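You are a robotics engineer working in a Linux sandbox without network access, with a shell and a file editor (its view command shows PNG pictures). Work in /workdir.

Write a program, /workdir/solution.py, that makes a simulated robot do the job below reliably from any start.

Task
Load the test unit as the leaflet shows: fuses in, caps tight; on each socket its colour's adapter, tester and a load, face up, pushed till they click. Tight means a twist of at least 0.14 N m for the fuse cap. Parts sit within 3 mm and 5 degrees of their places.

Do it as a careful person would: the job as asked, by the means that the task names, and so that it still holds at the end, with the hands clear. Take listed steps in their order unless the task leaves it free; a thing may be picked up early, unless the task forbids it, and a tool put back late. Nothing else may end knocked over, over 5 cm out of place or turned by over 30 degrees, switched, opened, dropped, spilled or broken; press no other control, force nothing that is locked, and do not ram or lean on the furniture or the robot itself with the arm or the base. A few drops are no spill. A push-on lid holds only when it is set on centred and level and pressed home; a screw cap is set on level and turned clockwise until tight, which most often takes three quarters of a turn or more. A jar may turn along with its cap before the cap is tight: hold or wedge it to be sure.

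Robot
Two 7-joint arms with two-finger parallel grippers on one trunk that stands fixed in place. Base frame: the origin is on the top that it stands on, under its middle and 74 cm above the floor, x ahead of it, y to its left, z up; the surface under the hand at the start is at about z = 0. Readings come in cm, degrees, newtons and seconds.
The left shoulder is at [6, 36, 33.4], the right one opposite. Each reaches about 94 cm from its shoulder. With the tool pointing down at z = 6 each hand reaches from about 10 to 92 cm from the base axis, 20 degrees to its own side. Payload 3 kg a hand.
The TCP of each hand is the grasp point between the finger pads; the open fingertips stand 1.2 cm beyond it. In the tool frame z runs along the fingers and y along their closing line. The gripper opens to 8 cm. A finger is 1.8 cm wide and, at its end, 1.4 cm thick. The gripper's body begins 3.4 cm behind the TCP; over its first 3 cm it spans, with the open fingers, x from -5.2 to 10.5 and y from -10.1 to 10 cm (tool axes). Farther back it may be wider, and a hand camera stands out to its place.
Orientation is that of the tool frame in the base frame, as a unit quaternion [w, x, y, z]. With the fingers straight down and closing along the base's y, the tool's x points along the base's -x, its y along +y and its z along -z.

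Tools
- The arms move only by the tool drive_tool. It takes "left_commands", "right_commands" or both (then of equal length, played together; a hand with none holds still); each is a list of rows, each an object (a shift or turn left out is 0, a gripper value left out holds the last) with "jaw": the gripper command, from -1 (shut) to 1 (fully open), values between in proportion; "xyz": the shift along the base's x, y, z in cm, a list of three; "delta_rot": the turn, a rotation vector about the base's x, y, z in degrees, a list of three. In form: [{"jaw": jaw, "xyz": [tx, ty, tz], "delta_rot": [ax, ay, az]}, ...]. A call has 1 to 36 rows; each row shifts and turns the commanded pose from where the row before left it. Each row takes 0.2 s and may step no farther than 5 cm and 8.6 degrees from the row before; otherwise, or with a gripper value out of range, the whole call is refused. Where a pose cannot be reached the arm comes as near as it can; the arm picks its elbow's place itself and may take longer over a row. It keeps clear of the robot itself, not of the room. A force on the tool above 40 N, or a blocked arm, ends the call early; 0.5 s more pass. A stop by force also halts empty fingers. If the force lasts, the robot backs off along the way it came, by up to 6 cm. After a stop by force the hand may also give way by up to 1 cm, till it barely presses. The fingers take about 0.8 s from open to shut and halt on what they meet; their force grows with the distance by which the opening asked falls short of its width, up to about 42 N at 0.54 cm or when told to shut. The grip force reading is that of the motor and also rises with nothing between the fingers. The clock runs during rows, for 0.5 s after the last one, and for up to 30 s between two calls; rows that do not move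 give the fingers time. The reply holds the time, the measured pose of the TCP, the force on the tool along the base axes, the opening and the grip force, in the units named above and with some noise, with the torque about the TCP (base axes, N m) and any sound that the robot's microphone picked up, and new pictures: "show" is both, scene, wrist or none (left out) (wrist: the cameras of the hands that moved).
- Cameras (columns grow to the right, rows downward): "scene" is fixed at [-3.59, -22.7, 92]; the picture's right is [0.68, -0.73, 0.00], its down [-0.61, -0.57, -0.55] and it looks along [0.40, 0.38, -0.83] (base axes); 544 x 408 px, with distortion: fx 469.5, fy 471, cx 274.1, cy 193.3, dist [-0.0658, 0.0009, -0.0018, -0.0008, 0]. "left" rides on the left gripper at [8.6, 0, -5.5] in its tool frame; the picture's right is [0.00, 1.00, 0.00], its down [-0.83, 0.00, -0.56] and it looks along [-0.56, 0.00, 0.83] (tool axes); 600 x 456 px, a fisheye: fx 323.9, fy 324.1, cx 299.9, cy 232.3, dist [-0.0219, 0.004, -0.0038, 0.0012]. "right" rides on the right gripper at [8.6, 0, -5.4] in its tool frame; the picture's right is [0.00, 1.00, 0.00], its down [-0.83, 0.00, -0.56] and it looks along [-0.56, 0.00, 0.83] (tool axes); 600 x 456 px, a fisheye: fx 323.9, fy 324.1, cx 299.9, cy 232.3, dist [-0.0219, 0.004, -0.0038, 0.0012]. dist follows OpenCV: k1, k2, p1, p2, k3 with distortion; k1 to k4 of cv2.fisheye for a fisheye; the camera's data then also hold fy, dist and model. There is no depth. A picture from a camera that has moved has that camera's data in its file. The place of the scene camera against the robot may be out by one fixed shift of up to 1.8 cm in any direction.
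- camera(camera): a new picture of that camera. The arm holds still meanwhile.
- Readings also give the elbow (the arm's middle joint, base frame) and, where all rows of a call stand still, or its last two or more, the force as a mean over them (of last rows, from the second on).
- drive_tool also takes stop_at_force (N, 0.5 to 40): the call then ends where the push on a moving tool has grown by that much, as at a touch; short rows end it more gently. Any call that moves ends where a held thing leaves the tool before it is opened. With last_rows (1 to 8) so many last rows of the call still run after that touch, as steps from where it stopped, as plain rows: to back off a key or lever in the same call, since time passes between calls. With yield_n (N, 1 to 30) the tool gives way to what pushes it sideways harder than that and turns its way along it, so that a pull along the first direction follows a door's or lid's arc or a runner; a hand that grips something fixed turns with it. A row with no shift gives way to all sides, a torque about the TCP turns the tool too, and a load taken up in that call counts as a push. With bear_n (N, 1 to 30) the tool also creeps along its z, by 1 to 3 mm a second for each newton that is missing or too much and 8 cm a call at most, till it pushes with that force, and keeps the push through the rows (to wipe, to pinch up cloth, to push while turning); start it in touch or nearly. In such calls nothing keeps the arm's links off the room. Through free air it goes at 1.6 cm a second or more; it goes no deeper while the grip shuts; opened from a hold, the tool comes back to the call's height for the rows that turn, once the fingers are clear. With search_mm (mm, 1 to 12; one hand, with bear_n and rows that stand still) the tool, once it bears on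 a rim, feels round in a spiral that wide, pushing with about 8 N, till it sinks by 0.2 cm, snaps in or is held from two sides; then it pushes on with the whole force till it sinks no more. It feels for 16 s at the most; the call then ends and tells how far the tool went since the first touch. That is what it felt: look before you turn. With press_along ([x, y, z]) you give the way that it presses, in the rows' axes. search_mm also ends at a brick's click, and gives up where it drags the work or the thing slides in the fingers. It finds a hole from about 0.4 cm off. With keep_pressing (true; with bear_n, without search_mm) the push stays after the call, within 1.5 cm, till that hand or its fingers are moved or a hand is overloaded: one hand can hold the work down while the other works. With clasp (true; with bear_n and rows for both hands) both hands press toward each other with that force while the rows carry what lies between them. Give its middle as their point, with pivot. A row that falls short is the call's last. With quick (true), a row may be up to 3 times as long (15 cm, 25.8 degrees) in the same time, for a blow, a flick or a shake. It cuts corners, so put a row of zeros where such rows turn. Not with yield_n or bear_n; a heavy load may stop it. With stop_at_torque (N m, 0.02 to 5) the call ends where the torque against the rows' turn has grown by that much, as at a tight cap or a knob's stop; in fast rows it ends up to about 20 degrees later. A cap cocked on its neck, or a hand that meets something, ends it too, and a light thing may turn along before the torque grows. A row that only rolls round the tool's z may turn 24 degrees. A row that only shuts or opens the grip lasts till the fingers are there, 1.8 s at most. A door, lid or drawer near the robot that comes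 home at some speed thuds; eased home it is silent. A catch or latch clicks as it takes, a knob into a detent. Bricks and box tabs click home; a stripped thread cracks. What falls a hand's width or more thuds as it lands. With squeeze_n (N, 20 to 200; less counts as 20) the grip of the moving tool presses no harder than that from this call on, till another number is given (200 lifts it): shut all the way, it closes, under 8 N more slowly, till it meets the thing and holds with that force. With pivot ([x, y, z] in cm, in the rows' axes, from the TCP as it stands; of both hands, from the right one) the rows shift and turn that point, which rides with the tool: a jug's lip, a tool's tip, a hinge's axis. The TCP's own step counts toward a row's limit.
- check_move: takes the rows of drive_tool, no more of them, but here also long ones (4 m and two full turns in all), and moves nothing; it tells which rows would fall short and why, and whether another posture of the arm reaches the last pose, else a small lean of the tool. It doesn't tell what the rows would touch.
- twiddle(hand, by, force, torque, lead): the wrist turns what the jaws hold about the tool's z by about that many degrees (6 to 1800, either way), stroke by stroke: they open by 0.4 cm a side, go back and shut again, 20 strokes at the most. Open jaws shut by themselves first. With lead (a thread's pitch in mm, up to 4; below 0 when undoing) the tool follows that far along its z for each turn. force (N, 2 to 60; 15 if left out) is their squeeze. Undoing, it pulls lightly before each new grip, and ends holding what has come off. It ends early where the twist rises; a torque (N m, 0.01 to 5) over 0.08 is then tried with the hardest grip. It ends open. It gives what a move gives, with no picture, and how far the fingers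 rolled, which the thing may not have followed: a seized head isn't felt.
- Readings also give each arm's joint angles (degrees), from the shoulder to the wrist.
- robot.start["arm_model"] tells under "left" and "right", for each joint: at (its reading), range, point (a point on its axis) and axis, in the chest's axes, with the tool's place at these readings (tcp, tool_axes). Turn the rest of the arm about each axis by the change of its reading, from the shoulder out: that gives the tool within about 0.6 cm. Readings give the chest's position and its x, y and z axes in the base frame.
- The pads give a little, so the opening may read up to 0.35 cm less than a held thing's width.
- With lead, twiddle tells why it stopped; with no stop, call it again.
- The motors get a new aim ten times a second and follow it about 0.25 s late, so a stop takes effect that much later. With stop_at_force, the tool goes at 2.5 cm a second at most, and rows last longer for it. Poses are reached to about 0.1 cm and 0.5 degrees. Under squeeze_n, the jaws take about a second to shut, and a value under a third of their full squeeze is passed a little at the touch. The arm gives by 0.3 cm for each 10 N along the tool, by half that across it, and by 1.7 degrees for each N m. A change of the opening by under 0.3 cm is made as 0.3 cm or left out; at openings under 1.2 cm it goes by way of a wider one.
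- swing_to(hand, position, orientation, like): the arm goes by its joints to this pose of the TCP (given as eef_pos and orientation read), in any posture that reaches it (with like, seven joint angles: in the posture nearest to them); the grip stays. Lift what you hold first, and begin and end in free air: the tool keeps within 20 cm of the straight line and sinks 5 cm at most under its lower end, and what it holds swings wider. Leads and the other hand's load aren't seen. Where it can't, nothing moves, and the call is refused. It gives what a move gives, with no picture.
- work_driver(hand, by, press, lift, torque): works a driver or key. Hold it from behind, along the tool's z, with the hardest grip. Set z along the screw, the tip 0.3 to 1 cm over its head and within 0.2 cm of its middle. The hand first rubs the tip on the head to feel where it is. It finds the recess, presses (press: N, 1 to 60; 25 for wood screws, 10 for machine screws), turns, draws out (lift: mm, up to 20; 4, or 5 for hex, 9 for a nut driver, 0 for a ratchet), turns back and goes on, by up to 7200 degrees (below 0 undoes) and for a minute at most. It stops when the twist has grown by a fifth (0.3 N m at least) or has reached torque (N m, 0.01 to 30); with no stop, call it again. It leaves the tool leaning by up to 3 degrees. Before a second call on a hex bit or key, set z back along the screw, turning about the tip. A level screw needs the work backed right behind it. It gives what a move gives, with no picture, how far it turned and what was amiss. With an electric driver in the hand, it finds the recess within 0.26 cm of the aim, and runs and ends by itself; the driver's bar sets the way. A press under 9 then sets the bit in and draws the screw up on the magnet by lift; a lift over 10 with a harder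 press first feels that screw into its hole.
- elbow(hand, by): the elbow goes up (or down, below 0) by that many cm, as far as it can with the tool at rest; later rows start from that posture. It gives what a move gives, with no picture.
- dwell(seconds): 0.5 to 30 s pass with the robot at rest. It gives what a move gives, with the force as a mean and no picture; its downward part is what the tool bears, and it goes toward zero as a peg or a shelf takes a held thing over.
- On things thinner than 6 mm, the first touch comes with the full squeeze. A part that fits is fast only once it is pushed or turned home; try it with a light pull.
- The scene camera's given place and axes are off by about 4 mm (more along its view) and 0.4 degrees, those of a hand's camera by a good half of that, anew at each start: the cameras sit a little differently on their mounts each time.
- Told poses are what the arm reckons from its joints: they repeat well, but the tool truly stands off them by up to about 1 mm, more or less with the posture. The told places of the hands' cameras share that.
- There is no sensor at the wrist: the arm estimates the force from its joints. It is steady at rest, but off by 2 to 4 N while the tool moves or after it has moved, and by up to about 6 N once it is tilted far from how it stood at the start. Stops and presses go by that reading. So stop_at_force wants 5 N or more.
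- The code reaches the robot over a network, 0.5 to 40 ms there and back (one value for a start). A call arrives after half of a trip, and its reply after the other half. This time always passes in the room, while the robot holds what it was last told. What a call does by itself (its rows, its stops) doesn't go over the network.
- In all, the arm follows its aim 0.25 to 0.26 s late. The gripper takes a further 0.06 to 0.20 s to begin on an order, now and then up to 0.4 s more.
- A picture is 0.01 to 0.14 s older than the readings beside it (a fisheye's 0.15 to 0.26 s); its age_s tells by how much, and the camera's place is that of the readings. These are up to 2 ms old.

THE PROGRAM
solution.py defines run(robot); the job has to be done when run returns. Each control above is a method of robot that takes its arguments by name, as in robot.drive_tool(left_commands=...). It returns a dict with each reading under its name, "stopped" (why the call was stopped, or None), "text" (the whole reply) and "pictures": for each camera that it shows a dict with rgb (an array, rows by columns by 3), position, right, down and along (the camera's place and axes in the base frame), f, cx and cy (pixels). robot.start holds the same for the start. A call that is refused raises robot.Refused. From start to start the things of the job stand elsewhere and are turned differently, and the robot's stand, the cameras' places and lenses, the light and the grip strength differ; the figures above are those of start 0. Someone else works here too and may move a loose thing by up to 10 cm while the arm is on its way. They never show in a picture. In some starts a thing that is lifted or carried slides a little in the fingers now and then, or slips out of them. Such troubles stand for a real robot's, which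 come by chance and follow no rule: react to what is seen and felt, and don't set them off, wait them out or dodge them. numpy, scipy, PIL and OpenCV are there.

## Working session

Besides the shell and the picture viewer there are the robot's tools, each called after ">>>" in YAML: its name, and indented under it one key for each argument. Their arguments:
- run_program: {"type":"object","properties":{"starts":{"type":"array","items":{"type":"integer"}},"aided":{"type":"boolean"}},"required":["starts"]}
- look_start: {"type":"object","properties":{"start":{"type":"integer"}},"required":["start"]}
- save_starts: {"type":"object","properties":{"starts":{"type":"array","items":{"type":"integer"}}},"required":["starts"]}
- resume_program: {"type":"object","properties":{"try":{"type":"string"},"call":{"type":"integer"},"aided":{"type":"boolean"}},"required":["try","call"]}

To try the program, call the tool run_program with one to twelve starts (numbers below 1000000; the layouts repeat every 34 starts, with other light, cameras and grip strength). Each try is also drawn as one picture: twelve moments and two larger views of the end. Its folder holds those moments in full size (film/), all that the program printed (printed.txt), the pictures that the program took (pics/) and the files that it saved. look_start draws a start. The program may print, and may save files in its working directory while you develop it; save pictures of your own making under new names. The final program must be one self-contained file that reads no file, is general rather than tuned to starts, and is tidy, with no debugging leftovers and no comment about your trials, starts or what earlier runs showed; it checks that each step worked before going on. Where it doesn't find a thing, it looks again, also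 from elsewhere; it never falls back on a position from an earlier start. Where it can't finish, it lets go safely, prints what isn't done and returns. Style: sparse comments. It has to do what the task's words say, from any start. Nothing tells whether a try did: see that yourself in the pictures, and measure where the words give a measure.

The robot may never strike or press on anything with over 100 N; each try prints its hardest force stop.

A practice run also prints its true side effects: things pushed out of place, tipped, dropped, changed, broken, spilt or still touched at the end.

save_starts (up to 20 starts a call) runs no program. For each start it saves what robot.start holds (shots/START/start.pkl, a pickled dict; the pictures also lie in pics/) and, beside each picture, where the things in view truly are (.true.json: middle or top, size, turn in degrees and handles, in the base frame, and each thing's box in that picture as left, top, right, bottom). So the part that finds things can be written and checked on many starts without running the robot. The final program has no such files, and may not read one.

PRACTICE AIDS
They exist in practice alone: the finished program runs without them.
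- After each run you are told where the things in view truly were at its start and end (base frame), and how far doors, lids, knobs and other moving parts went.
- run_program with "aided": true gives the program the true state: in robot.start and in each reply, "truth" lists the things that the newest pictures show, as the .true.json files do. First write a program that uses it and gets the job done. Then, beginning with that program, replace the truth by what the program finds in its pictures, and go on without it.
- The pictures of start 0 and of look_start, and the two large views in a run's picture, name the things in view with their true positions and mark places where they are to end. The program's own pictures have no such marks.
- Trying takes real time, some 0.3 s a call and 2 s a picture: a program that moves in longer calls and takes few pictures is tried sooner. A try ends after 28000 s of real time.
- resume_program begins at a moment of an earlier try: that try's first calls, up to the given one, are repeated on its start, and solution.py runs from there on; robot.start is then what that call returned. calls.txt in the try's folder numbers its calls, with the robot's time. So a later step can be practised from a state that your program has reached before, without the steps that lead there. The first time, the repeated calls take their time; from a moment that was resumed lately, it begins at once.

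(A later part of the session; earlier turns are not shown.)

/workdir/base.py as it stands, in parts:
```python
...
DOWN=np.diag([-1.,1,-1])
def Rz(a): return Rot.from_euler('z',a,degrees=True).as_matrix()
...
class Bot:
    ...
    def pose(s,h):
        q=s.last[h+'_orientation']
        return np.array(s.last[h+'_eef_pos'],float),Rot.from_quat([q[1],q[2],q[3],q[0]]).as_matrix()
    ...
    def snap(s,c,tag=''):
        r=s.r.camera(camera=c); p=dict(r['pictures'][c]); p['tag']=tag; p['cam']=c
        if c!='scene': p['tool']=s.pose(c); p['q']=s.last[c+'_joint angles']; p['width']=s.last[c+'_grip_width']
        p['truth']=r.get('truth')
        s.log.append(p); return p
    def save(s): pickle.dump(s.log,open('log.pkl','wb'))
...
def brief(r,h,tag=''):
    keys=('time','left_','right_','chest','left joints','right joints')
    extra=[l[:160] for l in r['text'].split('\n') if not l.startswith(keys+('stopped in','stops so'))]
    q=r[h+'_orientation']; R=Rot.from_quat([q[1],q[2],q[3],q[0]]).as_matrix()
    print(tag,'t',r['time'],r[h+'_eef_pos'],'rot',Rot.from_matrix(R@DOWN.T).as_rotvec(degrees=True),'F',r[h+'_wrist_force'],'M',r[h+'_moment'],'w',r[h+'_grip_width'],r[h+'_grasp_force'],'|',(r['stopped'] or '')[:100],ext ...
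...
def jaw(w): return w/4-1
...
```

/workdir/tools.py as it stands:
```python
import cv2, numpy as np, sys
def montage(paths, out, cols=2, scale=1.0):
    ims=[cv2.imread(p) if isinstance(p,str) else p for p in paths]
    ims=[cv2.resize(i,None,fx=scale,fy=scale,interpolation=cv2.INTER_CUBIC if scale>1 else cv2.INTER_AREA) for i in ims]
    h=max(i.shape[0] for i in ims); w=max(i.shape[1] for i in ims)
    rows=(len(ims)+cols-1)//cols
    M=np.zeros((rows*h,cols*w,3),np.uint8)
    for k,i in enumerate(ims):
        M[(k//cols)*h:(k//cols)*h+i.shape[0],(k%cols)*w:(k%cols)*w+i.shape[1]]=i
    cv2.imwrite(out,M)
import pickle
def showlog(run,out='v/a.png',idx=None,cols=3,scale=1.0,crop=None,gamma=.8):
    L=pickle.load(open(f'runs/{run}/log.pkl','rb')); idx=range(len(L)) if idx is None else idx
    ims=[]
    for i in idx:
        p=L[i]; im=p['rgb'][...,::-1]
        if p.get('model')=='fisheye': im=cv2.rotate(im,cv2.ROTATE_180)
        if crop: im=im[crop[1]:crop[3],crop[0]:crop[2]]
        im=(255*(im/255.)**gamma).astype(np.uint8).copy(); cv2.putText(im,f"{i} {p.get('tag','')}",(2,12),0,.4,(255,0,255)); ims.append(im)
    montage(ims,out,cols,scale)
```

>>> resume_program:
  try: "012_start0"
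  call: 288
  aided: true

```text
start 0: the program ran to its end; ended at 331 s after 56 calls; force stops 1, the hardest at 40 N; side effects: none; picture: runs/014_start0/film.png
truly, at the start (base frame, cm): cartridge fuse middle [43.7, 33.0, 1.9], turned 73.0 degrees; cartridge fuse middle [39.8, 3.7, 1.9], turned 166.0 degrees; cartridge fuse middle [36.3, 21.1, 1.9], turned -79.0 degrees; cartridge fuse middle [14.0, -1.0, 1.9], turned -179.0 degrees; power adapter middle [38.0, 39.8, 1.6], turned -85.0 degrees; usb tester middle [23.4, -12.2, 0.8], turned -78.0 degrees; load resistor middle [32.0, 10.0, 1.0], turned -114.0 degrees; fuse cap middle [18.2, 20.8, 1.4], turned -49.0 degrees; power adapter middle [28.6, 40.0, 1.6], turned -94.0 degrees; usb tester middle [22.1, 1.3, 0.8], turned -91.0 degrees; load resistor middle [37.0, -9.4, 1.0], turned -114.0 degrees; fuse cap middle [43.2, 20.6, 1.4], turned -102.0 degrees; power adapter middle [38.4, 47.0, 1.6], turned -87.0 degrees; usb tester middle [37.1, -2.0, 0.8], turned -93.0 degrees; load resistor middle [39.8, 11.8, 1.0], turned -117.0 degrees; fuse cap middle [38.9, 58.0, 1.4], turned 112.0 degrees
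truly, at the end (base frame, cm): cartridge fuse middle [43.7, 33.0, 1.9], turned 73.0 degrees; cartridge fuse middle [39.8, 3.7, 1.9], turned 166.0 degrees; cartridge fuse middle [14.0, -1.0, 1.9], turned -179.0 degrees; power adapter middle [38.0, 39.8, 1.6], turned -85.0 degrees; usb tester middle [23.4, -12.2, 0.8], turned -78.0 degrees; load resistor middle [32.0, 10.0, 1.0], turned -114.0 degrees; fuse cap middle [18.2, 20.8, 1.4], turned -49.0 degrees; power adapter middle [28.6, 40.0, 1.6], turned -94.0 degrees; usb tester middle [22.1, 1.3, 0.8], turned -91.0 degrees; load resistor middle [37.0, -9.4, 1.0], turned -114.0 degrees; fuse cap middle [49.7, 23.8, 7.2], turned -98.0 degrees; power adapter middle [38.4, 47.0, 1.6], turned -87.0 degrees; usb tester middle [37.1, -2.0, 0.8], turned -93.0 degrees; load resistor middle [39.8, 11.8, 1.0], turned -117.0 degrees; fuse cap middle [38.9, 58.0, 1.4], turned 112.0 degrees; power adapter middle [29.3, 46.8, 1.6], turned -94.0 degrees
] w 2.66 42.2 |  []
turn ([49.7, 23.8, 7.2], -99.0, 0) t 312.1 [49.68, 23.97, 8.83] rot [-1.39 -0.88 86.59] F [-5.2, 3.9, 0.9] M [-0.06, -0.92, 0.46] w 2.69 42.3 |  []
turn ([49.7, 23.8, 7.2], -99.0, 0) t 313.2 [49.68, 23.97, 8.84] rot [-1.63 -0.88 83.67] F [7.5, 4.1, -0.1] M [-0.06, 0.08, 0.55] w 2.69 42.0 |  []
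turn ([49.7, 23.8, 7.2], -99.0, 0) t 314.3 [49.7, 24.0, 8.84] rot [-1.74 -0.75 80.34] F [-0.9, 5.3, 3.4] M [0.05, 0.55, 0.32] w 2.69 42.1 |  []
turn ([49.7, 23.8, 7.2], -99.0, 0) t 315.5 [49.72, 23.99, 8.84] rot [-1.48 -0.62 77.33] F [-1.0, 5.0, 3.3] M [0.06, 0.4, 0.34] w 2.69 41.7 |  []
turn ([49.7, 23.8, 7.2], -99.0, 0) t 316.6 [49.73, 23.93, 8.84] rot [-1.23 -0.25 73.9 ] F [0.2, 5.6, 0.3] M [-0.07, -0.5, 0.37] w 2.66 41.7 |  []
turn ([49.7, 23.8, 7.2], -99.0, 0) t 317.7 [49.72, 23.87, 8.82] rot [-0.86  0.12 70.78] F [1.1, 1.9, 0.0] M [0.07, -0.09, 0.38] w 2.64 42.3 |  []
turn ([49.7, 23.8, 7.2], -99.0, 0) t 318.8 [49.71, 23.83, 8.82] rot [-0.85 -0.12 67.98] F [2.0, 2.7, 0.4] M [-0.03, 0.15, 0.33] w 2.64 41.7 |  []
turn ([49.7, 23.8, 7.2], -99.0, 0) t 320.0 [49.71, 23.81, 8.84] rot [-0.85  0.   65.41] F [-0.6, -0.6, 0.8] M [0.21, 0.23, 0.52] w 2.64 42.2 |  []
turn ([49.7, 23.8, 7.2], -99.0, 0) t 321.1 [49.72, 23.82, 8.85] rot [-1.08 -0.12 62.42] F [-0.7, -0.8, 1.6] M [0.19, 0.12, 0.55] w 2.66 42.1 |  []
turn ([49.7, 23.8, 7.2], -99.0, 0) t 322.2 [49.71, 23.78, 8.85] rot [-0.96  0.   59.43] F [-0.2, -1.1, 1.6] M [0.2, 0.2, 0.4] w 2.66 42.3 |  []
turn ([49.7, 23.8, 7.2], -99.0, 0) t 323.4 [49.71, 23.78, 8.85] rot [-0.72  0.36 56.1 ] F [0.1, -0.5, 0.3] M [0.11, 0.23, 0.41] w 2.69 42.2 |  []
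turn ([49.7, 23.8, 7.2], -99.0, 0) t 324.5 [49.72, 23.79, 8.85] rot [-1.07  0.36 53.33] F [-0.1, -0.5, 0.3] M [0.03, 0.29, 0.45] w 2.69 41.3 |  []
turn ([49.7, 23.8, 7.2], -99.0, 0) t 325.6 [49.72, 23.8, 8.85] rot [-1.07  0.24 50.31] F [0.1, -1.6, 0.7] M [0.26, 0.31, 0.34] w 2.69 42.0 |  []
turn ([49.7, 23.8, 7.2], -99.0, 0) t 326.7 [49.74, 23.81, 8.85] rot [-0.94  0.35 47.18] F [1.0, -1.1, 1.1] M [0.24, 0.21, 0.26] w 2.69 41.7 |  []
turn ([49.7, 23.8, 7.2], -99.0, 0) t 327.9 [49.72, 23.79, 8.84] rot [-1.06  0.47 44.05] F [0.5, -2.2, 1.4] M [0.37, 0.24, 0.31] w 2.66 42.1 |  []
turn ([49.7, 23.8, 7.2], -99.0, 0) t 329.0 [49.74, 23.8, 8.85] rot [-0.82  0.23 40.86] F [2.8, -4.2, 1.2] M [0.39, 0.2, 0.25] w 2.66 41.5 |  []
turn ([49.7, 23.8, 7.2], -99.0, 0) t 330.1 [49.71, 23.77, 8.85] rot [-1.05  0.23 38.07] F [2.6, -4.5, 0.7] M [0.44, 0.23, 0.38] w 2.66 41.7 |  []
```

```bash
cd /workdir && cut -c1-200 runs/014_start0/printed.txt
```

```text
shut t 271.4 [49.67, 23.77, 8.72] rot [ -0.67  -0.13 108.55] F [-9.1, 0.3, 5.7] M [0.73, -2.31, 0.01] w 2.66 41.6 |  []
turn ([49.7, 23.8, 7.2], -86.0, 0) t 272.6 [49.66, 23.77, 8.74] rot [ -0.93  -0.53 105.52] F [7.3, -0.5, 0.2] M [-0.06, -0.26, 0.12] w 2.66 42.2 |  []
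turn ([49.7, 23.8, 7.2], -89.0, 0) t 273.7 [49.66, 23.77, 8.78] rot [ -1.18  -0.66 102.43] F [-19.0, 2.1, 12.1] M [0.42, -4.72, 0.18] w 2.66 42.1 |  []
turn ([49.7, 23.8, 7.2], -92.0, 0) t 274.8 [49.69, 23.76, 8.79] rot [-1.43 -0.65 99.49] F [-1.5, -0.8, 3.1] M [-0.05, 0.3, 0.26] w 2.66 42.2 |  []
turn ([49.7, 23.8, 7.2], -94.0, 0) t 276.0 [49.7, 23.76, 8.8] rot [-1.42 -0.78 96.48] F [-15.6, 1.8, 8.9] M [-0.04, -4.22, 0.32] w 2.66 41.6 |  []
turn ([49.7, 23.8, 7.2], -97.0, 0) t 277.1 [49.69, 23.76, 8.8] rot [-1.16 -1.03 93.81] F [-3.5, -0.5, 2.9] M [0.05, 0.17, 0.26] w 2.66 41.5 |  []
turn ([49.7, 23.8, 7.2], -99.0, 0) t 278.2 [49.7, 23.78, 8.83] rot [-1.15 -0.64 91.21] F [-22.5, 0.3, 12.5] M [0.17, 0.35, 0.06] w 2.66 42.3 | stopped in row 3 (left hand): the force on the tool passe
turn ([49.7, 23.8, 7.2], -99.0, 0) t 279.3 [49.67, 23.84, 8.85] rot [-1.4  -0.64 89.18] F [-11.2, -0.5, 6.4] M [0.06, 0.24, 0.35] w 2.66 41.9 |  []
turn ([49.7, 23.8, 7.2], -99.0, 0) t 280.4 [49.67, 23.89, 8.86] rot [-1.51 -1.01 86.02] F [1.5, 1.4, -2.3] M [-0.02, 0.45, 0.47] w 2.69 41.8 |  []
turn ([49.7, 23.8, 7.2], -99.0, 0) t 281.5 [49.69, 23.93, 8.85] rot [-1.5  -1.   83.35] F [-6.9, 5.1, 4.8] M [-0.05, 0.38, 0.46] w 2.69 42.4 |  []
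turn ([49.7, 23.8, 7.2], -99.0, 0) t 282.7 [49.7, 23.96, 8.85] rot [-1.62 -0.62 80.18] F [-9.9, 5.0, 0.3] M [-0.11, -2.89, 0.66] w 2.69 41.8 |  []
turn ([49.7, 23.8, 7.2], -99.0, 0) t 283.8 [49.73, 23.97, 8.85] rot [-1.24 -0.49 76.67] F [-16.3, 7.2, 3.9] M [-0.5, -3.62, 0.2] w 2.69 41.9 |  []
turn ([49.7, 23.8, 7.2], -99.0, 0) t 284.9 [49.73, 23.93, 8.84] rot [-1.23 -0.25 73.9 ] F [1.5, 4.5, -3.6] M [-0.12, -0.01, 0.21] w 2.66 42.0 |  []
turn ([49.7, 23.8, 7.2], -99.0, 0) t 286.1 [49.74, 23.9, 8.83] rot [-0.86  0.12 70.78] F [1.1, 3.1, 0.1] M [-0.17, 0.26, 0.23] w 2.64 42.1 |  []
turn ([49.7, 23.8, 7.2], -99.0, 0) t 287.2 [49.71, 23.83, 8.83] rot [-0.97  0.12 67.98] F [2.0, 2.5, -0.4] M [0.01, 0.26, 0.35] w 2.64 42.3 |  []
turn ([49.7, 23.8, 7.2], -99.0, 0) t 288.3 [49.69, 23.79, 8.83] rot [-0.85  0.12 65.25] F [3.0, 1.8, -0.2] M [0.04, 0.37, 0.45] w 2.64 42.0 |  []
turn ([49.7, 23.8, 7.2], -99.0, 0) t 289.4 [49.69, 23.79, 8.84] rot [-0.96 -0.12 62.26] F [1.7, -1.2, 0.8] M [0.17, 0.48, 0.53] w 2.66 41.9 |  []
turn ([49.7, 23.8, 7.2], -99.0, 0) t 290.6 [49.7, 23.8, 8.84] rot [-0.84  0.12 59.33] F [2.5, 1.3, 0.8] M [0.22, 0.26, 0.48] w 2.66 41.4 |  []
turn ([49.7, 23.8, 7.2], -99.0, 0) t 291.7 [49.71, 23.8, 8.84] rot [-0.96  0.24 56.36] F [0.8, -1.3, 0.9] M [0.19, 0.21, 0.38] w 2.69 41.7 |  []
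turn ([49.7, 23.8, 7.2], -99.0, 0) t 292.8 [49.71, 23.81, 8.84] rot [-0.95 -0.12 53.33] F [2.5, 0.5, 0.9] M [0.17, 0.2, 0.33] w 2.69 41.8 |  []
turn ([49.7, 23.8, 7.2], -99.0, 0) t 293.9 [49.71, 23.77, 8.84] rot [-0.95  0.   50.05] F [0.4, -1.7, 1.0] M [0.15, 0.25, 0.33] w 2.69 42.0 |  []
turn ([49.7, 23.8, 7.2], -99.0, 0) t 295.1 [49.73, 23.78, 8.84] rot [-0.82  0.24 47.13] F [0.2, -0.4, 0.0] M [-0.01, 0.15, 0.3] w 2.69 41.9 |  []
turn ([49.7, 23.8, 7.2], -99.0, 0) t 296.2 [49.74, 23.79, 8.84] rot [-0.94  0.35 44.05] F [0.6, 0.1, -0.4] M [0.0, 0.18, 0.42] w 2.66 42.1 |  []
turn ([49.7, 23.8, 7.2], -99.0, 0) t 297.3 [49.71, 23.76, 8.84] rot [-1.05  0.23 41.11] F [1.7, 1.8, -0.8] M [-0.05, 0.13, 0.39] w 2.66 42.2 |  []
turn ([49.7, 23.8, 7.2], -99.0, 0) t 298.4 [49.73, 23.77, 8.84] rot [-0.93  0.35 38.07] F [2.8, -2.5, -0.7] M [-0.06, 0.17, 0.46] w 2.66 41.8 |  []
shut t 302.9 [49.67, 23.8, 8.8] rot [ -1.34  -0.81 109.63] F [-1.7, -0.8, 0.6] M [-0.06, 0.14, 0.17] w 2.69 41.9 |  []
turn ([49.7, 23.8, 7.2], -99.0, 0) t 304.0 [49.67, 23.83, 8.8] rot [ -1.2   -0.4  106.92] F [-0.7, 1.2, 0.6] M [-0.05, 0.18, 0.35] w 2.69 41.8 |  []
turn ([49.7, 23.8, 7.2], -99.0, 0) t 305.1 [49.68, 23.79, 8.81] rot [ -1.06  -0.4  103.97] F [-0.3, 0.7, 1.4] M [0.0, 0.2, 0.33] w 2.69 42.1 |  []
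turn ([49.7, 23.8, 7.2], -99.0, 0) t 306.4 [49.68, 23.82, 8.82] rot [ -1.31  -0.39 100.8 ] F [-4.1, -0.2, 0.5] M [0.25, -1.49, 0.19] w 2.66 42.4 |  []
turn ([49.7, 23.8, 7.2], -99.0, 0) t 307.6 [49.65, 23.88, 8.84] rot [-1.3  -0.65 97.86] F [4.4, -0.2, 0.8] M [0.03, 0.0, 0.48] w 2.64 42.6 |  []
turn ([49.7, 23.8, 7.2], -99.0, 0) t 308.7 [49.66, 23.9, 8.84] rot [-1.55 -0.64 95.1 ] F [4.8, 2.3, -0.1] M [-0.11, 0.04, 0.57] w 2.64 41.9 |  []
turn ([49.7, 23.8, 7.2], -99.0, 0) t 309.8 [49.67, 23.92, 8.84] rot [-1.41 -0.38 92.43] F [-5.0, 3.3, 0.4] M [-0.24, -1.71, 0.61] w 2.64 42.6 |  []
turn ([49.7, 23.8, 7.2], -99.0, 0) t 310.9 [49.67, 23.93, 8.83] rot [-1.27 -0.76 89.51] F [0.8, 2.1, -0.9] M [-0.02, 0.16, 0.57] w 2.66 42.2 |  []
turn ([49.7, 23.8, 7.2], -99.0, 0) t 312.1 [49.68, 23.97, 8.83] rot [-1.39 -0.88 86.59] F [-5.2, 3.9, 0.9] M [-0.06, -0.92, 0.46] w 2.69 42.3 |  []
turn ([49.7, 23.8, 7.2], -99.0, 0) t 313.2 [49.68, 23.97, 8.84] rot [-1.63 -0.88 83.67] F [7.5, 4.1, -0.1] M [-0.06, 0.08, 0.55] w 2.69 42.0 |  []
turn ([49.7, 23.8, 7.2], -99.0, 0) t 314.3 [49.7, 24.0, 8.84] rot [-1.74 -0.75 80.34] F [-0.9, 5.3, 3.4] M [0.05, 0.55, 0.32] w 2.69 42.1 |  []
turn ([49.7, 23.8, 7.2], -99.0, 0) t 315.5 [49.72, 23.99, 8.84] rot [-1.48 -0.62 77.33] F [-1.0, 5.0, 3.3] M [0.06, 0.4, 0.34] w 2.69 41.7 |  []
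turn ([49.7, 23.8, 7.2], -99.0, 0) t 316.6 [49.73, 23.93, 8.84] rot [-1.23 -0.25 73.9 ] F [0.2, 5.6, 0.3] M [-0.07, -0.5, 0.37] w 2.66 41.7 |  []
turn ([49.7, 23.8, 7.2], -99.0, 0) t 317.7 [49.72, 23.87, 8.82] rot [-0.86  0.12 70.78] F [1.1, 1.9, 0.0] M [0.07, -0.09, 0.38] w 2.64 42.3 |  []
turn ([49.7, 23.8, 7.2], -99.0, 0) t 318.8 [49.71, 23.83, 8.82] rot [-0.85 -0.12 67.98] F [2.0, 2.7, 0.4] M [-0.03, 0.15, 0.33] w 2.64 41.7 |  []
turn ([49.7, 23.8, 7.2], -99.0, 0) t 320.0 [49.71, 23.81, 8.84] rot [-0.85  0.   65.41] F [-0.6, -0.6, 0.8] M [0.21, 0.23, 0.52] w 2.64 42.2 |  []
turn ([49.7, 23.8, 7.2], -99.0, 0) t 321.1 [49.72, 23.82, 8.85] rot [-1.08 -0.12 62.42] F [-0.7, -0.8, 1.6] M [0.19, 0.12, 0.55] w 2.66 42.1 |  []
turn ([49.7, 23.8, 7.2], -99.0, 0) t 322.2 [49.71, 23.78, 8.85] rot [-0.96  0.   59.43] F [-0.2, -1.1, 1.6] M [0.2, 0.2, 0.4] w 2.66 42.3 |  []
turn ([49.7, 23.8, 7.2], -99.0, 0) t 323.4 [49.71, 23.78, 8.85] rot [-0.72  0.36 56.1 ] F [0.1, -0.5, 0.3] M [0.11, 0.23, 0.41] w 2.69 42.2 |  []
turn ([49.7, 23.8, 7.2], -99.0, 0) t 324.5 [49.72, 23.79, 8.85] rot [-1.07  0.36 53.33] F [-0.1, -0.5, 0.3] M [0.03, 0.29, 0.45] w 2.69 41.3 |  []
turn ([49.7, 23.8, 7.2], -99.0, 0) t 325.6 [49.72, 23.8, 8.85] rot [-1.07  0.24 50.31] F [0.1, -1.6, 0.7] M [0.26, 0.31, 0.34] w 2.69 42.0 |  []
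turn ([49.7, 23.8, 7.2], -99.0, 0) t 326.7 [49.74, 23.81, 8.85] rot [-0.94  0.35 47.18] F [1.0, -1.1, 1.1] M [0.24, 0.21, 0.26] w 2.69 41.7 |  []
turn ([49.7, 23.8, 7.2], -99.0, 0) t 327.9 [49.72, 23.79, 8.84] rot [-1.06  0.47 44.05] F [0.5, -2.2, 1.4] M [0.37, 0.24, 0.31] w 2.66 42.1 |  []
turn ([49.7, 23.8, 7.2], -99.0, 0) t 329.0 [49.74, 23.8, 8.85] rot [-0.82  0.23 40.86] F [2.8, -4.2, 1.2] M [0.39, 0.2, 0.25] w 2.66 41.5 |  []
turn ([49.7, 23.8, 7.2], -99.0, 0) t 330.1 [49.71, 23.77, 8.85] rot [-1.05  0.23 38.07] F [2.6, -4.5, 0.7] M [0.44, 0.23, 0.38] w 2.66 41.7 |  []
```

```bash
cd /workdir && cat > base2.py <<'E'
from base import *
class Bot2(Bot):
    def __init__(s,robot):
        super().__init__(robot); s.cmd={h:s.pose(h) for h in ('left','right')}
    def drive(s,h,rows,**k):
        p,R=s.cmd[h]; p0=p.copy()
        for w in rows:
            p=p+np.array(w.get('xyz',[0,0,0.])); R=Rot.from_rotvec(w.get('delta_rot',[0,0,0]),degrees=True).as_matrix()@R
        s.last=s.r.drive_tool(**{h+'_commands':rows},**k)
        st=s.last['stopped']
        if 'bear_n' in k or 'yield_n' in k: p,R=s.pose(h)
        elif st:
            m,Rm=s.pose(h)
            if 'now the measured' in st or np.linalg.norm(p-p0)<1e-6: p,R=m,Rm
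            else: d=(p-p0)/np.linalg.norm(p-p0); p=p0+d*((m-p0)@d)
        s.cmd[h]=(p,R); return s.last
    def go(s,h,p,R=None,jaw=None,step=4.,**k):
        p0,R0=s.cmd[h]; R=R0 if R is None else R
        d=np.array(p,float)-p0; w=Rot.from_matrix(R@R0.T).as_rotvec(degrees=True)
        n=max(1,int(np.ceil(max(np.linalg.norm(d)/step,np.linalg.norm(w)/8))))
        row={'xyz':list(d/n),'delta_rot':list(w/n)}
        if jaw is not None: row['jaw']=jaw
        while n>36: s.drive(h,[row]*36,**k); n-=36
        return s.drive(h,[row]*n,**k)
def near(r,name,xy):
    T=[t for t in r['truth'] if t['name']==name]
    t=min(T,key=lambda t:np.hypot(t['centre'][0]-xy[0],t['centre'][1]-xy[1])); return t
def tshow(r,name,xy):
    t=near(r,name,xy); print('      truth',t['name'],t['centre'],t['yaw'],t['tilt'])
def pick(b,h,name,xy,z,w,sq,back,off=(0,.05)):
    for k in range(4):
        t=near(b.last,name,xy); xy=t['centre']; yaw=t['yaw']+90; R=Rz(yaw)@DOWN
        c=np.array([t['centre'][0]+off[0],t['centre'][1]+off[1],0])-Rz(yaw)@[back,0,0]
        b.go(h,np.r_[b.pose(h)[0][:2],13]); b.go(h,c+[0,0,13],R,jaw=jaw(w)); b.go(h,c+[0,0,6.],R); b.drive(h,[{}]*3)
        if near(b.last,name,xy)['centre']==t['centre']: break
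        print('moved',t['centre'])
    brief(b.go(h,c+[0,0,z],R,stop_at_force=8),h,'at'); b.snap(h,'open')
    brief(b.drive(h,[{'jaw':-1}],squeeze_n=sq),h,'shut'); tshow(b.last,name,xy); b.snap(h,'shut')
    brief(b.go(h,c+[0,0,13],R),h); tshow(b.last,name,xy); b.snap(h,'lift')
E
cat > solution.py <<'E'
import sys,os; sys.path.insert(0,'/workdir')
from base2 import *
def run(robot):
    b=Bot2(robot); h='left'
    # clear: cap at (43.2,20.6) sits in front of CH3; use CH1 (red, y=31.25)
    name='power adapter'
    pick(b,h,name,(38,39.8),2.0,6.2,200,1.4)
    y=31.25+.05
    b.go(h,[37.5,y,13],DOWN); brief(b.go(h,[37.5,y,3.5],DOWN),h,'low'); tshow(b.last,name,(38,y)); b.snap(h,'front')
    brief(b.go(h,[39.5,y,3.5],DOWN),h,'near'); tshow(b.last,name,(38,y)); b.snap(h,'near')
    for i in range(16):
        r=b.drive(h,[{'xyz':[.2,0,0]},{},{}]); brief(r,h,'push'); tshow(r,name,(41,y))
        if r['stopped'] or r['left_wrist_force'][0]<-30: break
    b.snap(h,'in'); b.snap('scene')
    b.drive(h,[{'jaw':jaw(6)}]); tshow(b.last,name,(41,y))
    b.go(h,b.cmd[h][0]+[0,0,8]); tshow(b.last,name,(41,y)); b.snap(h,'after')
    b.save()
E
python3 -c "
import json
for t in json.load(open('shots/0/pics/000_scene.true.json')) if True else []: print(t)" 2>&1 | head -20; ls shots/0 shots/0/pics
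```

```text
time_s
things
shots/0:
pics
start.pkl

shots/0/pics:
000_left.json
000_left.png
000_left.true.json
000_right.json
000_right.png
000_right.true.json
000_scene.json
000_scene.png
000_scene.true.json
```

>>> run_program:
  starts: [0]
  aided: true

```text
start 0: the program ran to its end; ended at 28 s after 29 calls; force stops 0; side effects: none; picture: runs/015_start0/film.png
truly, at the start (base frame, cm): cartridge fuse middle [43.7, 33.0, 1.9], turned 73.0 degrees; cartridge fuse middle [39.8, 3.7, 1.9], turned 166.0 degrees; cartridge fuse middle [36.3, 21.1, 1.9], turned -79.0 degrees; cartridge fuse middle [14.0, -1.0, 1.9], turned -179.0 degrees; power adapter middle [38.0, 39.8, 1.6], turned -85.0 degrees; usb tester middle [23.4, -12.2, 0.8], turned -78.0 degrees; load resistor middle [32.0, 10.0, 1.0], turned -114.0 degrees; fuse cap middle [18.2, 20.8, 1.4], turned -49.0 degrees; power adapter middle [28.6, 40.0, 1.6], turned -94.0 degrees; usb tester middle [22.1, 1.3, 0.8], turned -91.0 degrees; load resistor middle [37.0, -9.4, 1.0], turned -114.0 degrees; fuse cap middle [43.2, 20.6, 1.4], turned -102.0 degrees; power adapter middle [38.4, 47.0, 1.6], turned -87.0 degrees; usb tester middle [37.1, -2.0, 0.8], turned -93.0 degrees; load resistor middle [39.8, 11.8, 1.0], turned -117.0 degrees; fuse cap middle [38.9, 58.0, 1.4], turned 112.0 degrees
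truly, at the end (base frame, cm): cartridge fuse middle [43.7, 33.1, 1.9], turned 73.0 degrees; cartridge fuse middle [39.8, 3.7, 1.9], turned 166.0 degrees; cartridge fuse middle [36.3, 21.1, 1.9], turned -79.0 degrees; cartridge fuse middle [14.0, -1.0, 1.9], turned -179.0 degrees; power adapter middle [41.2, 31.9, 1.4], turned -91.0 degrees; usb tester middle [23.4, -12.2, 0.8], turned -78.0 degrees; load resistor middle [32.0, 10.0, 1.0], turned -114.0 degrees; fuse cap middle [18.2, 20.8, 1.4], turned -49.0 degrees; power adapter middle [28.6, 40.0, 1.6], turned -94.0 degrees; usb tester middle [22.1, 1.3, 0.8], turned -91.0 degrees; load resistor middle [37.0, -9.4, 1.0], turned -114.0 degrees; fuse cap middle [43.2, 20.6, 1.4], turned -102.0 degrees; power adapter middle [38.4, 47.0, 1.6], turned -87.0 degrees; usb tester middle [37.1, -2.0, 0.8], turned -93.0 degrees; load resistor middle [39.8, 11.8, 1.0], turned -117.0 degrees; fuse cap middle [38.9, 58.0, 1.4], turned 112.0 degrees
at t 7.6 [36.69, 39.72, 2.06] rot [0.11 0.23 5.04] F [-0.1, 0.0, 0.6] M [0.06, -0.06, 0.2] w 6.19 0.1 |  []
shut t 9.3 [36.68, 39.72, 2.06] rot [0.23 0.23 5.04] F [-0.3, 0.1, 0.8] M [0.07, -0.09, 0.19] w 4.37 42.0 |  []
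      truth power adapter [38.0, 39.9, 1.6] -85.0 90
 t 12.1 [36.62, 39.64, 13.04] rot [ 0.   -0.11  5.04] F [0.4, -1.1, -0.9] M [0.06, 0.03, -0.01] w 4.37 42.2 |  []
      truth power adapter [38.0, 39.8, 12.6] -85.0 90
low t 14.4 [37.59, 31.4, 4.39] rot [-0.69  0.11  0.34] F [-1.6, -0.5, 28.2] M [-0.49, 0.29, 0.05] w 4.39 42.2 |  []
      truth power adapter [39.0, 31.5, 4.0] -89.0 89
near t 15.2 [39.56, 31.41, 4.12] rot [-0.69  0.69 -0.11] F [-0.9, -0.3, 18.7] M [-0.59, 0.42, -0.08] w 4.37 41.6 |  []
      truth power adapter [40.9, 31.5, 3.6] -89.0 80
push t 16.4 [39.74, 31.39, 4.06] rot [-0.69  0.57 -0.11] F [0.2, 0.1, 19.7] M [-0.61, 0.36, -0.09] w 4.37 42.2 |  []
      truth power adapter [41.1, 31.5, 3.5] -89.0 80
push t 17.5 [40.02, 31.34, 4.06] rot [-0.46  0.46 -0.11] F [1.6, 0.5, 16.0] M [-0.43, 0.32, -0.08] w 4.37 42.4 |  []
      truth power adapter [41.3, 31.4, 3.5] -89.0 80
push t 18.6 [40.28, 31.36, 3.95] rot [-0.46  0.34  0.  ] F [3.8, 1.0, 13.7] M [-0.34, 0.31, -0.08] w 4.37 41.6 |  []
      truth power adapter [41.6, 31.4, 3.4] -89.0 80
push t 19.7 [40.33, 31.29, 3.51] rot [ 0.    0.11 -0.23] F [0.4, -0.6, 0.1] M [0.05, 0.14, 0.05] w 4.37 41.8 |  []
      truth power adapter [41.6, 31.4, 3.0] -89.0 80
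push t 20.9 [40.38, 31.29, 3.49] rot [ 0.    0.23 -0.23] F [-3.1, -0.8, -0.1] M [0.01, 0.1, 0.02] w 4.37 42.0 |  []
      truth power adapter [41.7, 31.4, 2.9] -89.0 80
push t 22.0 [40.38, 31.3, 3.48] rot [ 0.    0.34 -0.34] F [-10.0, -1.1, 2.0] M [0.02, 0.07, -0.04] w 4.37 42.0 |  []
      truth power adapter [41.7, 31.4, 2.9] -90.0 80
push t 23.1 [40.39, 31.33, 3.5] rot [-0.11  0.46 -0.34] F [-20.1, -1.3, 3.9] M [0.06, 0.03, -0.15] w 4.37 42.1 |  []
      truth power adapter [41.7, 31.4, 2.9] -90.0 80
push t 24.2 [40.4, 31.34, 3.5] rot [-0.11  0.57 -0.46] F [-25.0, -1.9, 5.1] M [0.04, 0.04, -0.18] w 4.37 42.0 |  []
      truth power adapter [41.7, 31.4, 2.9] -90.0 80
push t 25.4 [40.41, 31.34, 3.5] rot [ 0.    0.69 -0.46] F [-32.7, -1.0, 6.6] M [0.07, 0.04, -0.12] w 4.37 41.9 |  []
      truth power adapter [41.7, 31.4, 2.9] -90.0 79
      truth power adapter [41.2, 31.9, 1.4] -91.0 90
      truth power adapter [41.2, 31.9, 1.4] -91.0 90
```

```bash
cd /workdir && cut -c1-250 runs/015_start0/printed.txt; python3 -c "
from tools import *
showlog('015_start0',cols=3,scale=.9)"
```

```text
at t 7.6 [36.69, 39.72, 2.06] rot [0.11 0.23 5.04] F [-0.1, 0.0, 0.6] M [0.06, -0.06, 0.2] w 6.19 0.1 |  []
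shut t 9.3 [36.68, 39.72, 2.06] rot [0.23 0.23 5.04] F [-0.3, 0.1, 0.8] M [0.07, -0.09, 0.19] w 4.37 42.0 |  []
      truth power adapter [38.0, 39.9, 1.6] -85.0 90
 t 12.1 [36.62, 39.64, 13.04] rot [ 0.   -0.11  5.04] F [0.4, -1.1, -0.9] M [0.06, 0.03, -0.01] w 4.37 42.2 |  []
      truth power adapter [38.0, 39.8, 12.6] -85.0 90
low t 14.4 [37.59, 31.4, 4.39] rot [-0.69  0.11  0.34] F [-1.6, -0.5, 28.2] M [-0.49, 0.29, 0.05] w 4.39 42.2 |  []
      truth power adapter [39.0, 31.5, 4.0] -89.0 89
near t 15.2 [39.56, 31.41, 4.12] rot [-0.69  0.69 -0.11] F [-0.9, -0.3, 18.7] M [-0.59, 0.42, -0.08] w 4.37 41.6 |  []
      truth power adapter [40.9, 31.5, 3.6] -89.0 80
push t 16.4 [39.74, 31.39, 4.06] rot [-0.69  0.57 -0.11] F [0.2, 0.1, 19.7] M [-0.61, 0.36, -0.09] w 4.37 42.2 |  []
      truth power adapter [41.1, 31.5, 3.5] -89.0 80
push t 17.5 [40.02, 31.34, 4.06] rot [-0.46  0.46 -0.11] F [1.6, 0.5, 16.0] M [-0.43, 0.32, -0.08] w 4.37 42.4 |  []
      truth power adapter [41.3, 31.4, 3.5] -89.0 80
push t 18.6 [40.28, 31.36, 3.95] rot [-0.46  0.34  0.  ] F [3.8, 1.0, 13.7] M [-0.34, 0.31, -0.08] w 4.37 41.6 |  []
      truth power adapter [41.6, 31.4, 3.4] -89.0 80
push t 19.7 [40.33, 31.29, 3.51] rot [ 0.    0.11 -0.23] F [0.4, -0.6, 0.1] M [0.05, 0.14, 0.05] w 4.37 41.8 |  []
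      truth power adapter [41.6, 31.4, 3.0] -89.0 80
push t 20.9 [40.38, 31.29, 3.49] rot [ 0.    0.23 -0.23] F [-3.1, -0.8, -0.1] M [0.01, 0.1, 0.02] w 4.37 42.0 |  []
      truth power adapter [41.7, 31.4, 2.9] -89.0 80
push t 22.0 [40.38, 31.3, 3.48] rot [ 0.    0.34 -0.34] F [-10.0, -1.1, 2.0] M [0.02, 0.07, -0.04] w 4.37 42.0 |  []
      truth power adapter [41.7, 31.4, 2.9] -90.0 80
push t 23.1 [40.39, 31.33, 3.5] rot [-0.11  0.46 -0.34] F [-20.1, -1.3, 3.9] M [0.06, 0.03, -0.15] w 4.37 42.1 |  []
      truth power adapter [41.7, 31.4, 2.9] -90.0 80
push t 24.2 [40.4, 31.34, 3.5] rot [-0.11  0.57 -0.46] F [-25.0, -1.9, 5.1] M [0.04, 0.04, -0.18] w 4.37 42.0 |  []
      truth power adapter [41.7, 31.4, 2.9] -90.0 80
push t 25.4 [40.41, 31.34, 3.5] rot [ 0.    0.69 -0.46] F [-32.7, -1.0, 6.6] M [0.07, 0.04, -0.12] w 4.37 41.9 |  []
      truth power adapter [41.7, 31.4, 2.9] -90.0 79
      truth power adapter [41.2, 31.9, 1.4] -91.0 90
      truth power adapter [41.2, 31.9, 1.4] -91.0 90
```

View /workdir/v/a.png

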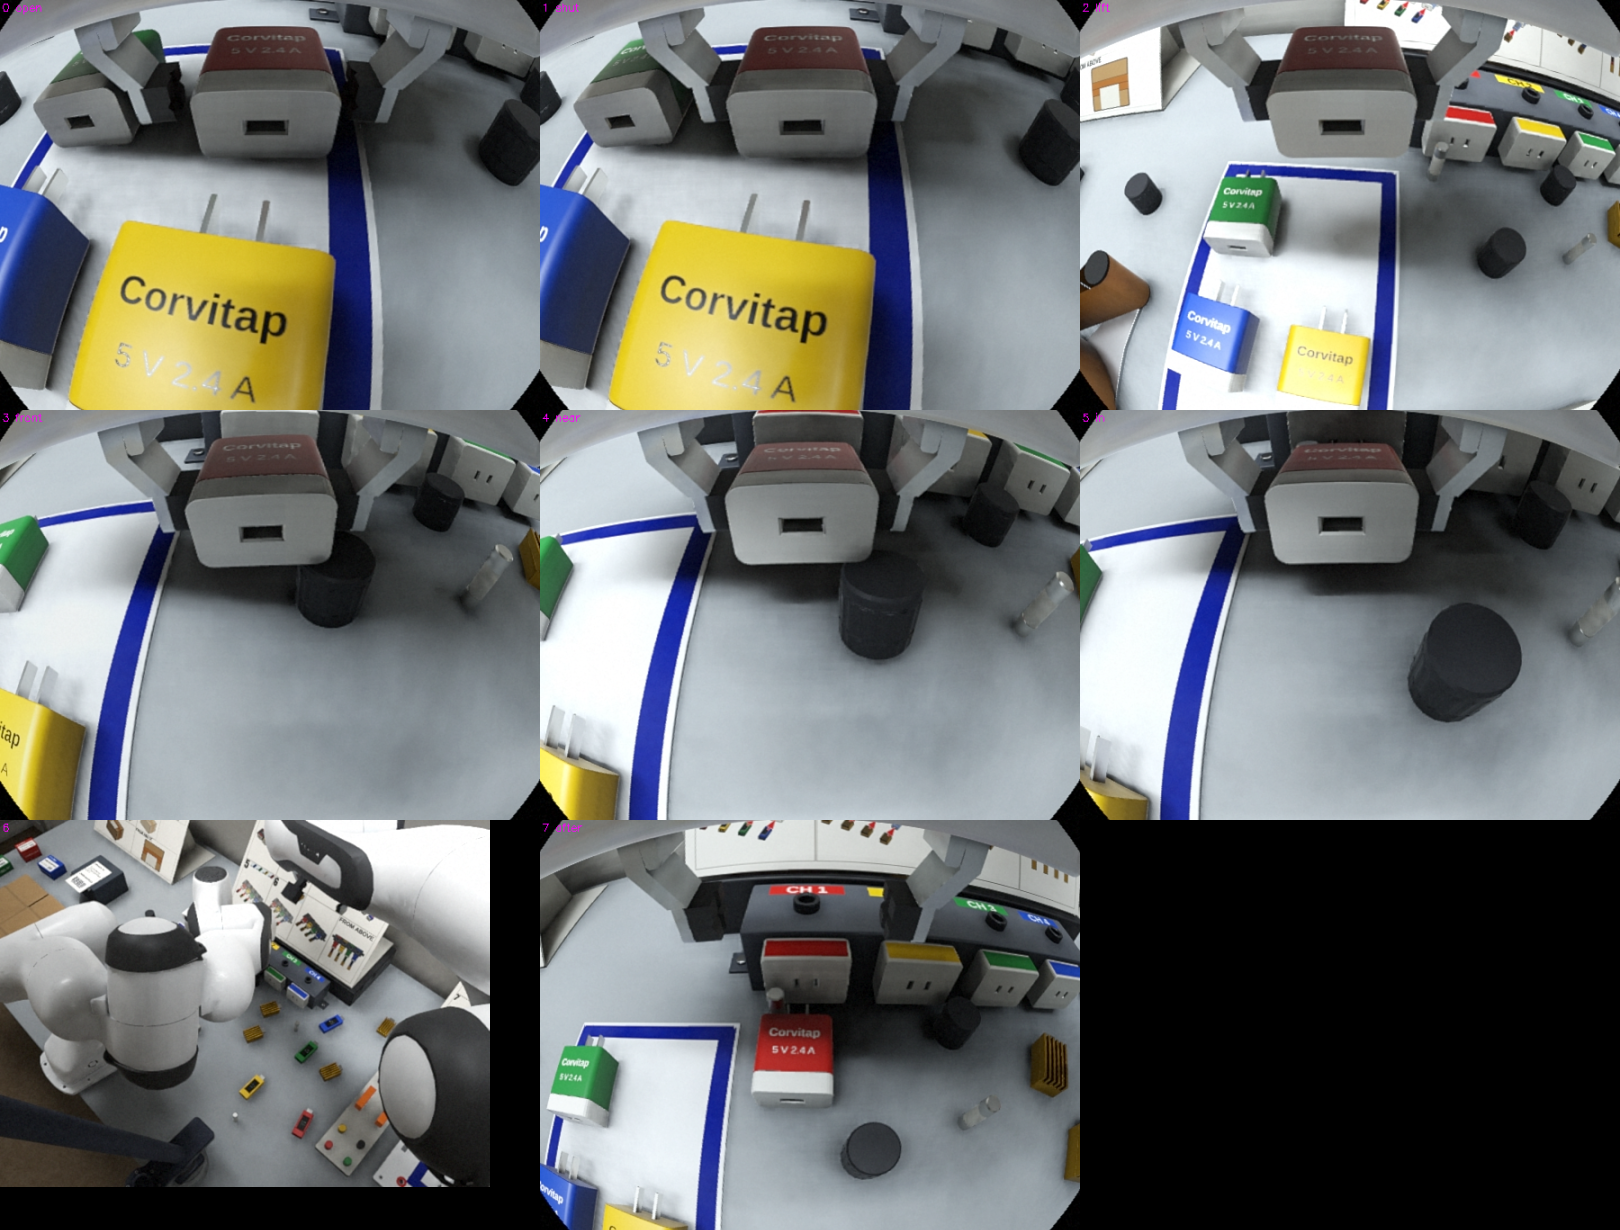

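```bash
cd /workdir && cat > lst.py <<'E'
import json,sys,glob
def things(s):
    T={}
    for f in glob.glob(f'shots/{s}/pics/*.true.json'):
        for t in json.load(open(f))['things']:
            T[(t['name'],tuple(t['centre']))]=t
    return list(T.values())
if __name__=='__main__':
    for s in map(int,sys.argv[1:]):
        T=things(s); print(s,len(T))
        for n in ('cartridge fuse','fuse cap','power adapter','usb tester','load resistor'):
            print('  ',n[:14].ljust(14),' '.join('(%.0f,%.0f|%d)'%(t['centre'][0],t['centre'][1],t['yaw']+90) for t in T if t['name']==n))
E
python3 lst.py 1 3 5 6 8 10; python3 -c "
from lst import *
print(things(0)[:2]); print(set(t['name'] for s in range(34) for t in things(s)))"
```

```text
1 16
   cartridge fuse (19,-6|94) (27,30|80) (15,8|91) (39,56|188)
   fuse cap       (14,-2|-42) (14,17|-76) (62,48|-69)
   power adapter  (38,39|0) (28,41|1) (39,47|3)
   usb tester     (26,-11|-20) (25,-3|-30) (36,-4|18)
   load resistor  (25,8|16) (36,-12|-21) (39,9|-30)
3 16
   cartridge fuse (40,55|-37) (20,46|29) (30,16|182) (34,3|251)
   fuse cap       (35,16|268) (37,23|93) (38,28|132)
   power adapter  (39,40|6) (26,40|1) (38,47|6)
   usb tester     (20,-7|16) (19,10|8) (46,-4|-7)
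   load resistor  (16,4|-18) (34,-13|15) (42,10|16)
5 16
   cartridge fuse (40,26|43) (43,10|-4) (35,19|46) (35,28|80)
   fuse cap       (29,22|114) (42,5|-3) (40,32|29)
   power adapter  (38,40|8) (29,41|0) (38,47|3)
   usb tester     (28,-10|-10) (21,16|-7) (29,-3|1)
   load resistor  (17,1|-23) (40,-13|-7) (44,-2|20)
6 16
   cartridge fuse (48,41|116) (32,23|242) (41,6|-54) (12,7|-1)
   fuse cap       (40,19|195) (40,26|103) (29,14|85)
   power adapter  (38,40|5) (29,40|-8) (38,47|3)
   usb tester     (21,-8|10) (23,-1|-12) (33,-3|-3)
   load resistor  (17,7|26) (34,-10|-5) (44,-1|21)
8 16
   cartridge fuse (12,19|-15) (43,55|102) (22,18|132) (38,20|162)
   fuse cap       (13,4|193) (17,39|-86) (38,26|43)
   power adapter  (38,40|7) (29,40|-4) (38,47|3)
   usb tester     (24,-12|-23) (19,12|27) (45,-3|20)
   load resistor  (25,-3|20) (35,-12|-2) (34,9|37)
10 16
   cartridge fuse (54,46|193) (22,15|208) (27,12|256) (41,18|137)
   fuse cap       (39,10|-83) (28,26|197) (40,56|141)
   power adapter  (39,40|7) (30,40|1) (37,46|-1)
   usb tester     (13,3|24) (23,7|-4) (33,-2|4)
   load resistor  (23,-2|4) (48,-14|3) (54,-6|-23)
[{'name': 'cartridge fuse', 'centre': [43.7, 33.0, 1.9], 'size': [1.0, 1.0, 3.8], 'yaw': 73.0, 'tilt': 0, 'foot_top_z': [0.0, 3.8], 'box': [228, 187, 242, 210]}, {'name': 'cartridge fuse', 'centre': [39.8, 3.7, 1.9], 'size': [1.0, 1.0, 3.8], 'yaw': 166.0, 'tilt': 0, 'foot_top_z': [0.0, 3.8], 'box': [35, 173, 55, 191]}]
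{'power adapter', 'usb tester', 'load resistor', 'fuse cap', 'cartridge fuse'}
```

```bash
cd /workdir && cat > solution.py <<'E'
import sys,os; sys.path.insert(0,'/workdir')
from base2 import *
def put(b,h,xy,z,w):
    b.go(h,[*xy,13],DOWN); b.go(h,[*xy,z+1]); b.go(h,[*xy,z],stop_at_force=6); b.drive(h,[{'jaw':jaw(w)}]); b.go(h,[*xy,13])
def run(robot):
    b=Bot2(robot); h='left'
    def rp(name,xy,z,w):
        for k in range(4):
            t=near(b.last,name,xy); xy=t['centre']; c=np.array([xy[0],xy[1]+.05,0])
            b.go(h,c+[0,0,13],DOWN,jaw=jaw(w)); b.go(h,c+[0,0,7.]); b.drive(h,[{}]*3)
            if near(b.last,name,xy)['centre']==t['centre']: break
        b.go(h,c+[0,0,z],stop_at_force=8); b.drive(h,[{'jaw':-1}],squeeze_n=20); b.go(h,c+[0,0,13])
    rp('cartridge fuse',(36.3,21.1),3.3,3); put(b,h,(27,15),3.25,3)
    rp('fuse cap',(43.2,20.6),2.4,4.5); put(b,h,(26,7),2.35,4.5)
    name='power adapter'
    pick(b,h,name,(28.6,40),2.0,6.2,200,1.4)
    y=23.75+.05
    b.go(h,[39.5,y,13],DOWN);b.go(h,[39.5,y,7],DOWN); b.snap(h,'above')
    brief(b.go(h,[39.5,y,3.5],DOWN),h,'low'); tshow(b.last,name,(38,y)); b.snap(h,'front')
    for i in range(16):
        r=b.drive(h,[{'xyz':[.2,0,0]},{},{}]); brief(r,h,'push'); tshow(r,name,(41,y))
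        if r['stopped'] or r['left_wrist_force'][0]<-30: break
    b.snap(h,'in'); b.snap('scene')
    b.drive(h,[{'jaw':jaw(6)}]); tshow(b.last,name,(41,y))
    b.go(h,b.cmd[h][0]+[0,0,8]); tshow(b.last,name,(41,y)); b.snap(h,'after')
    b.save()
E
```

```text
(no output)
```

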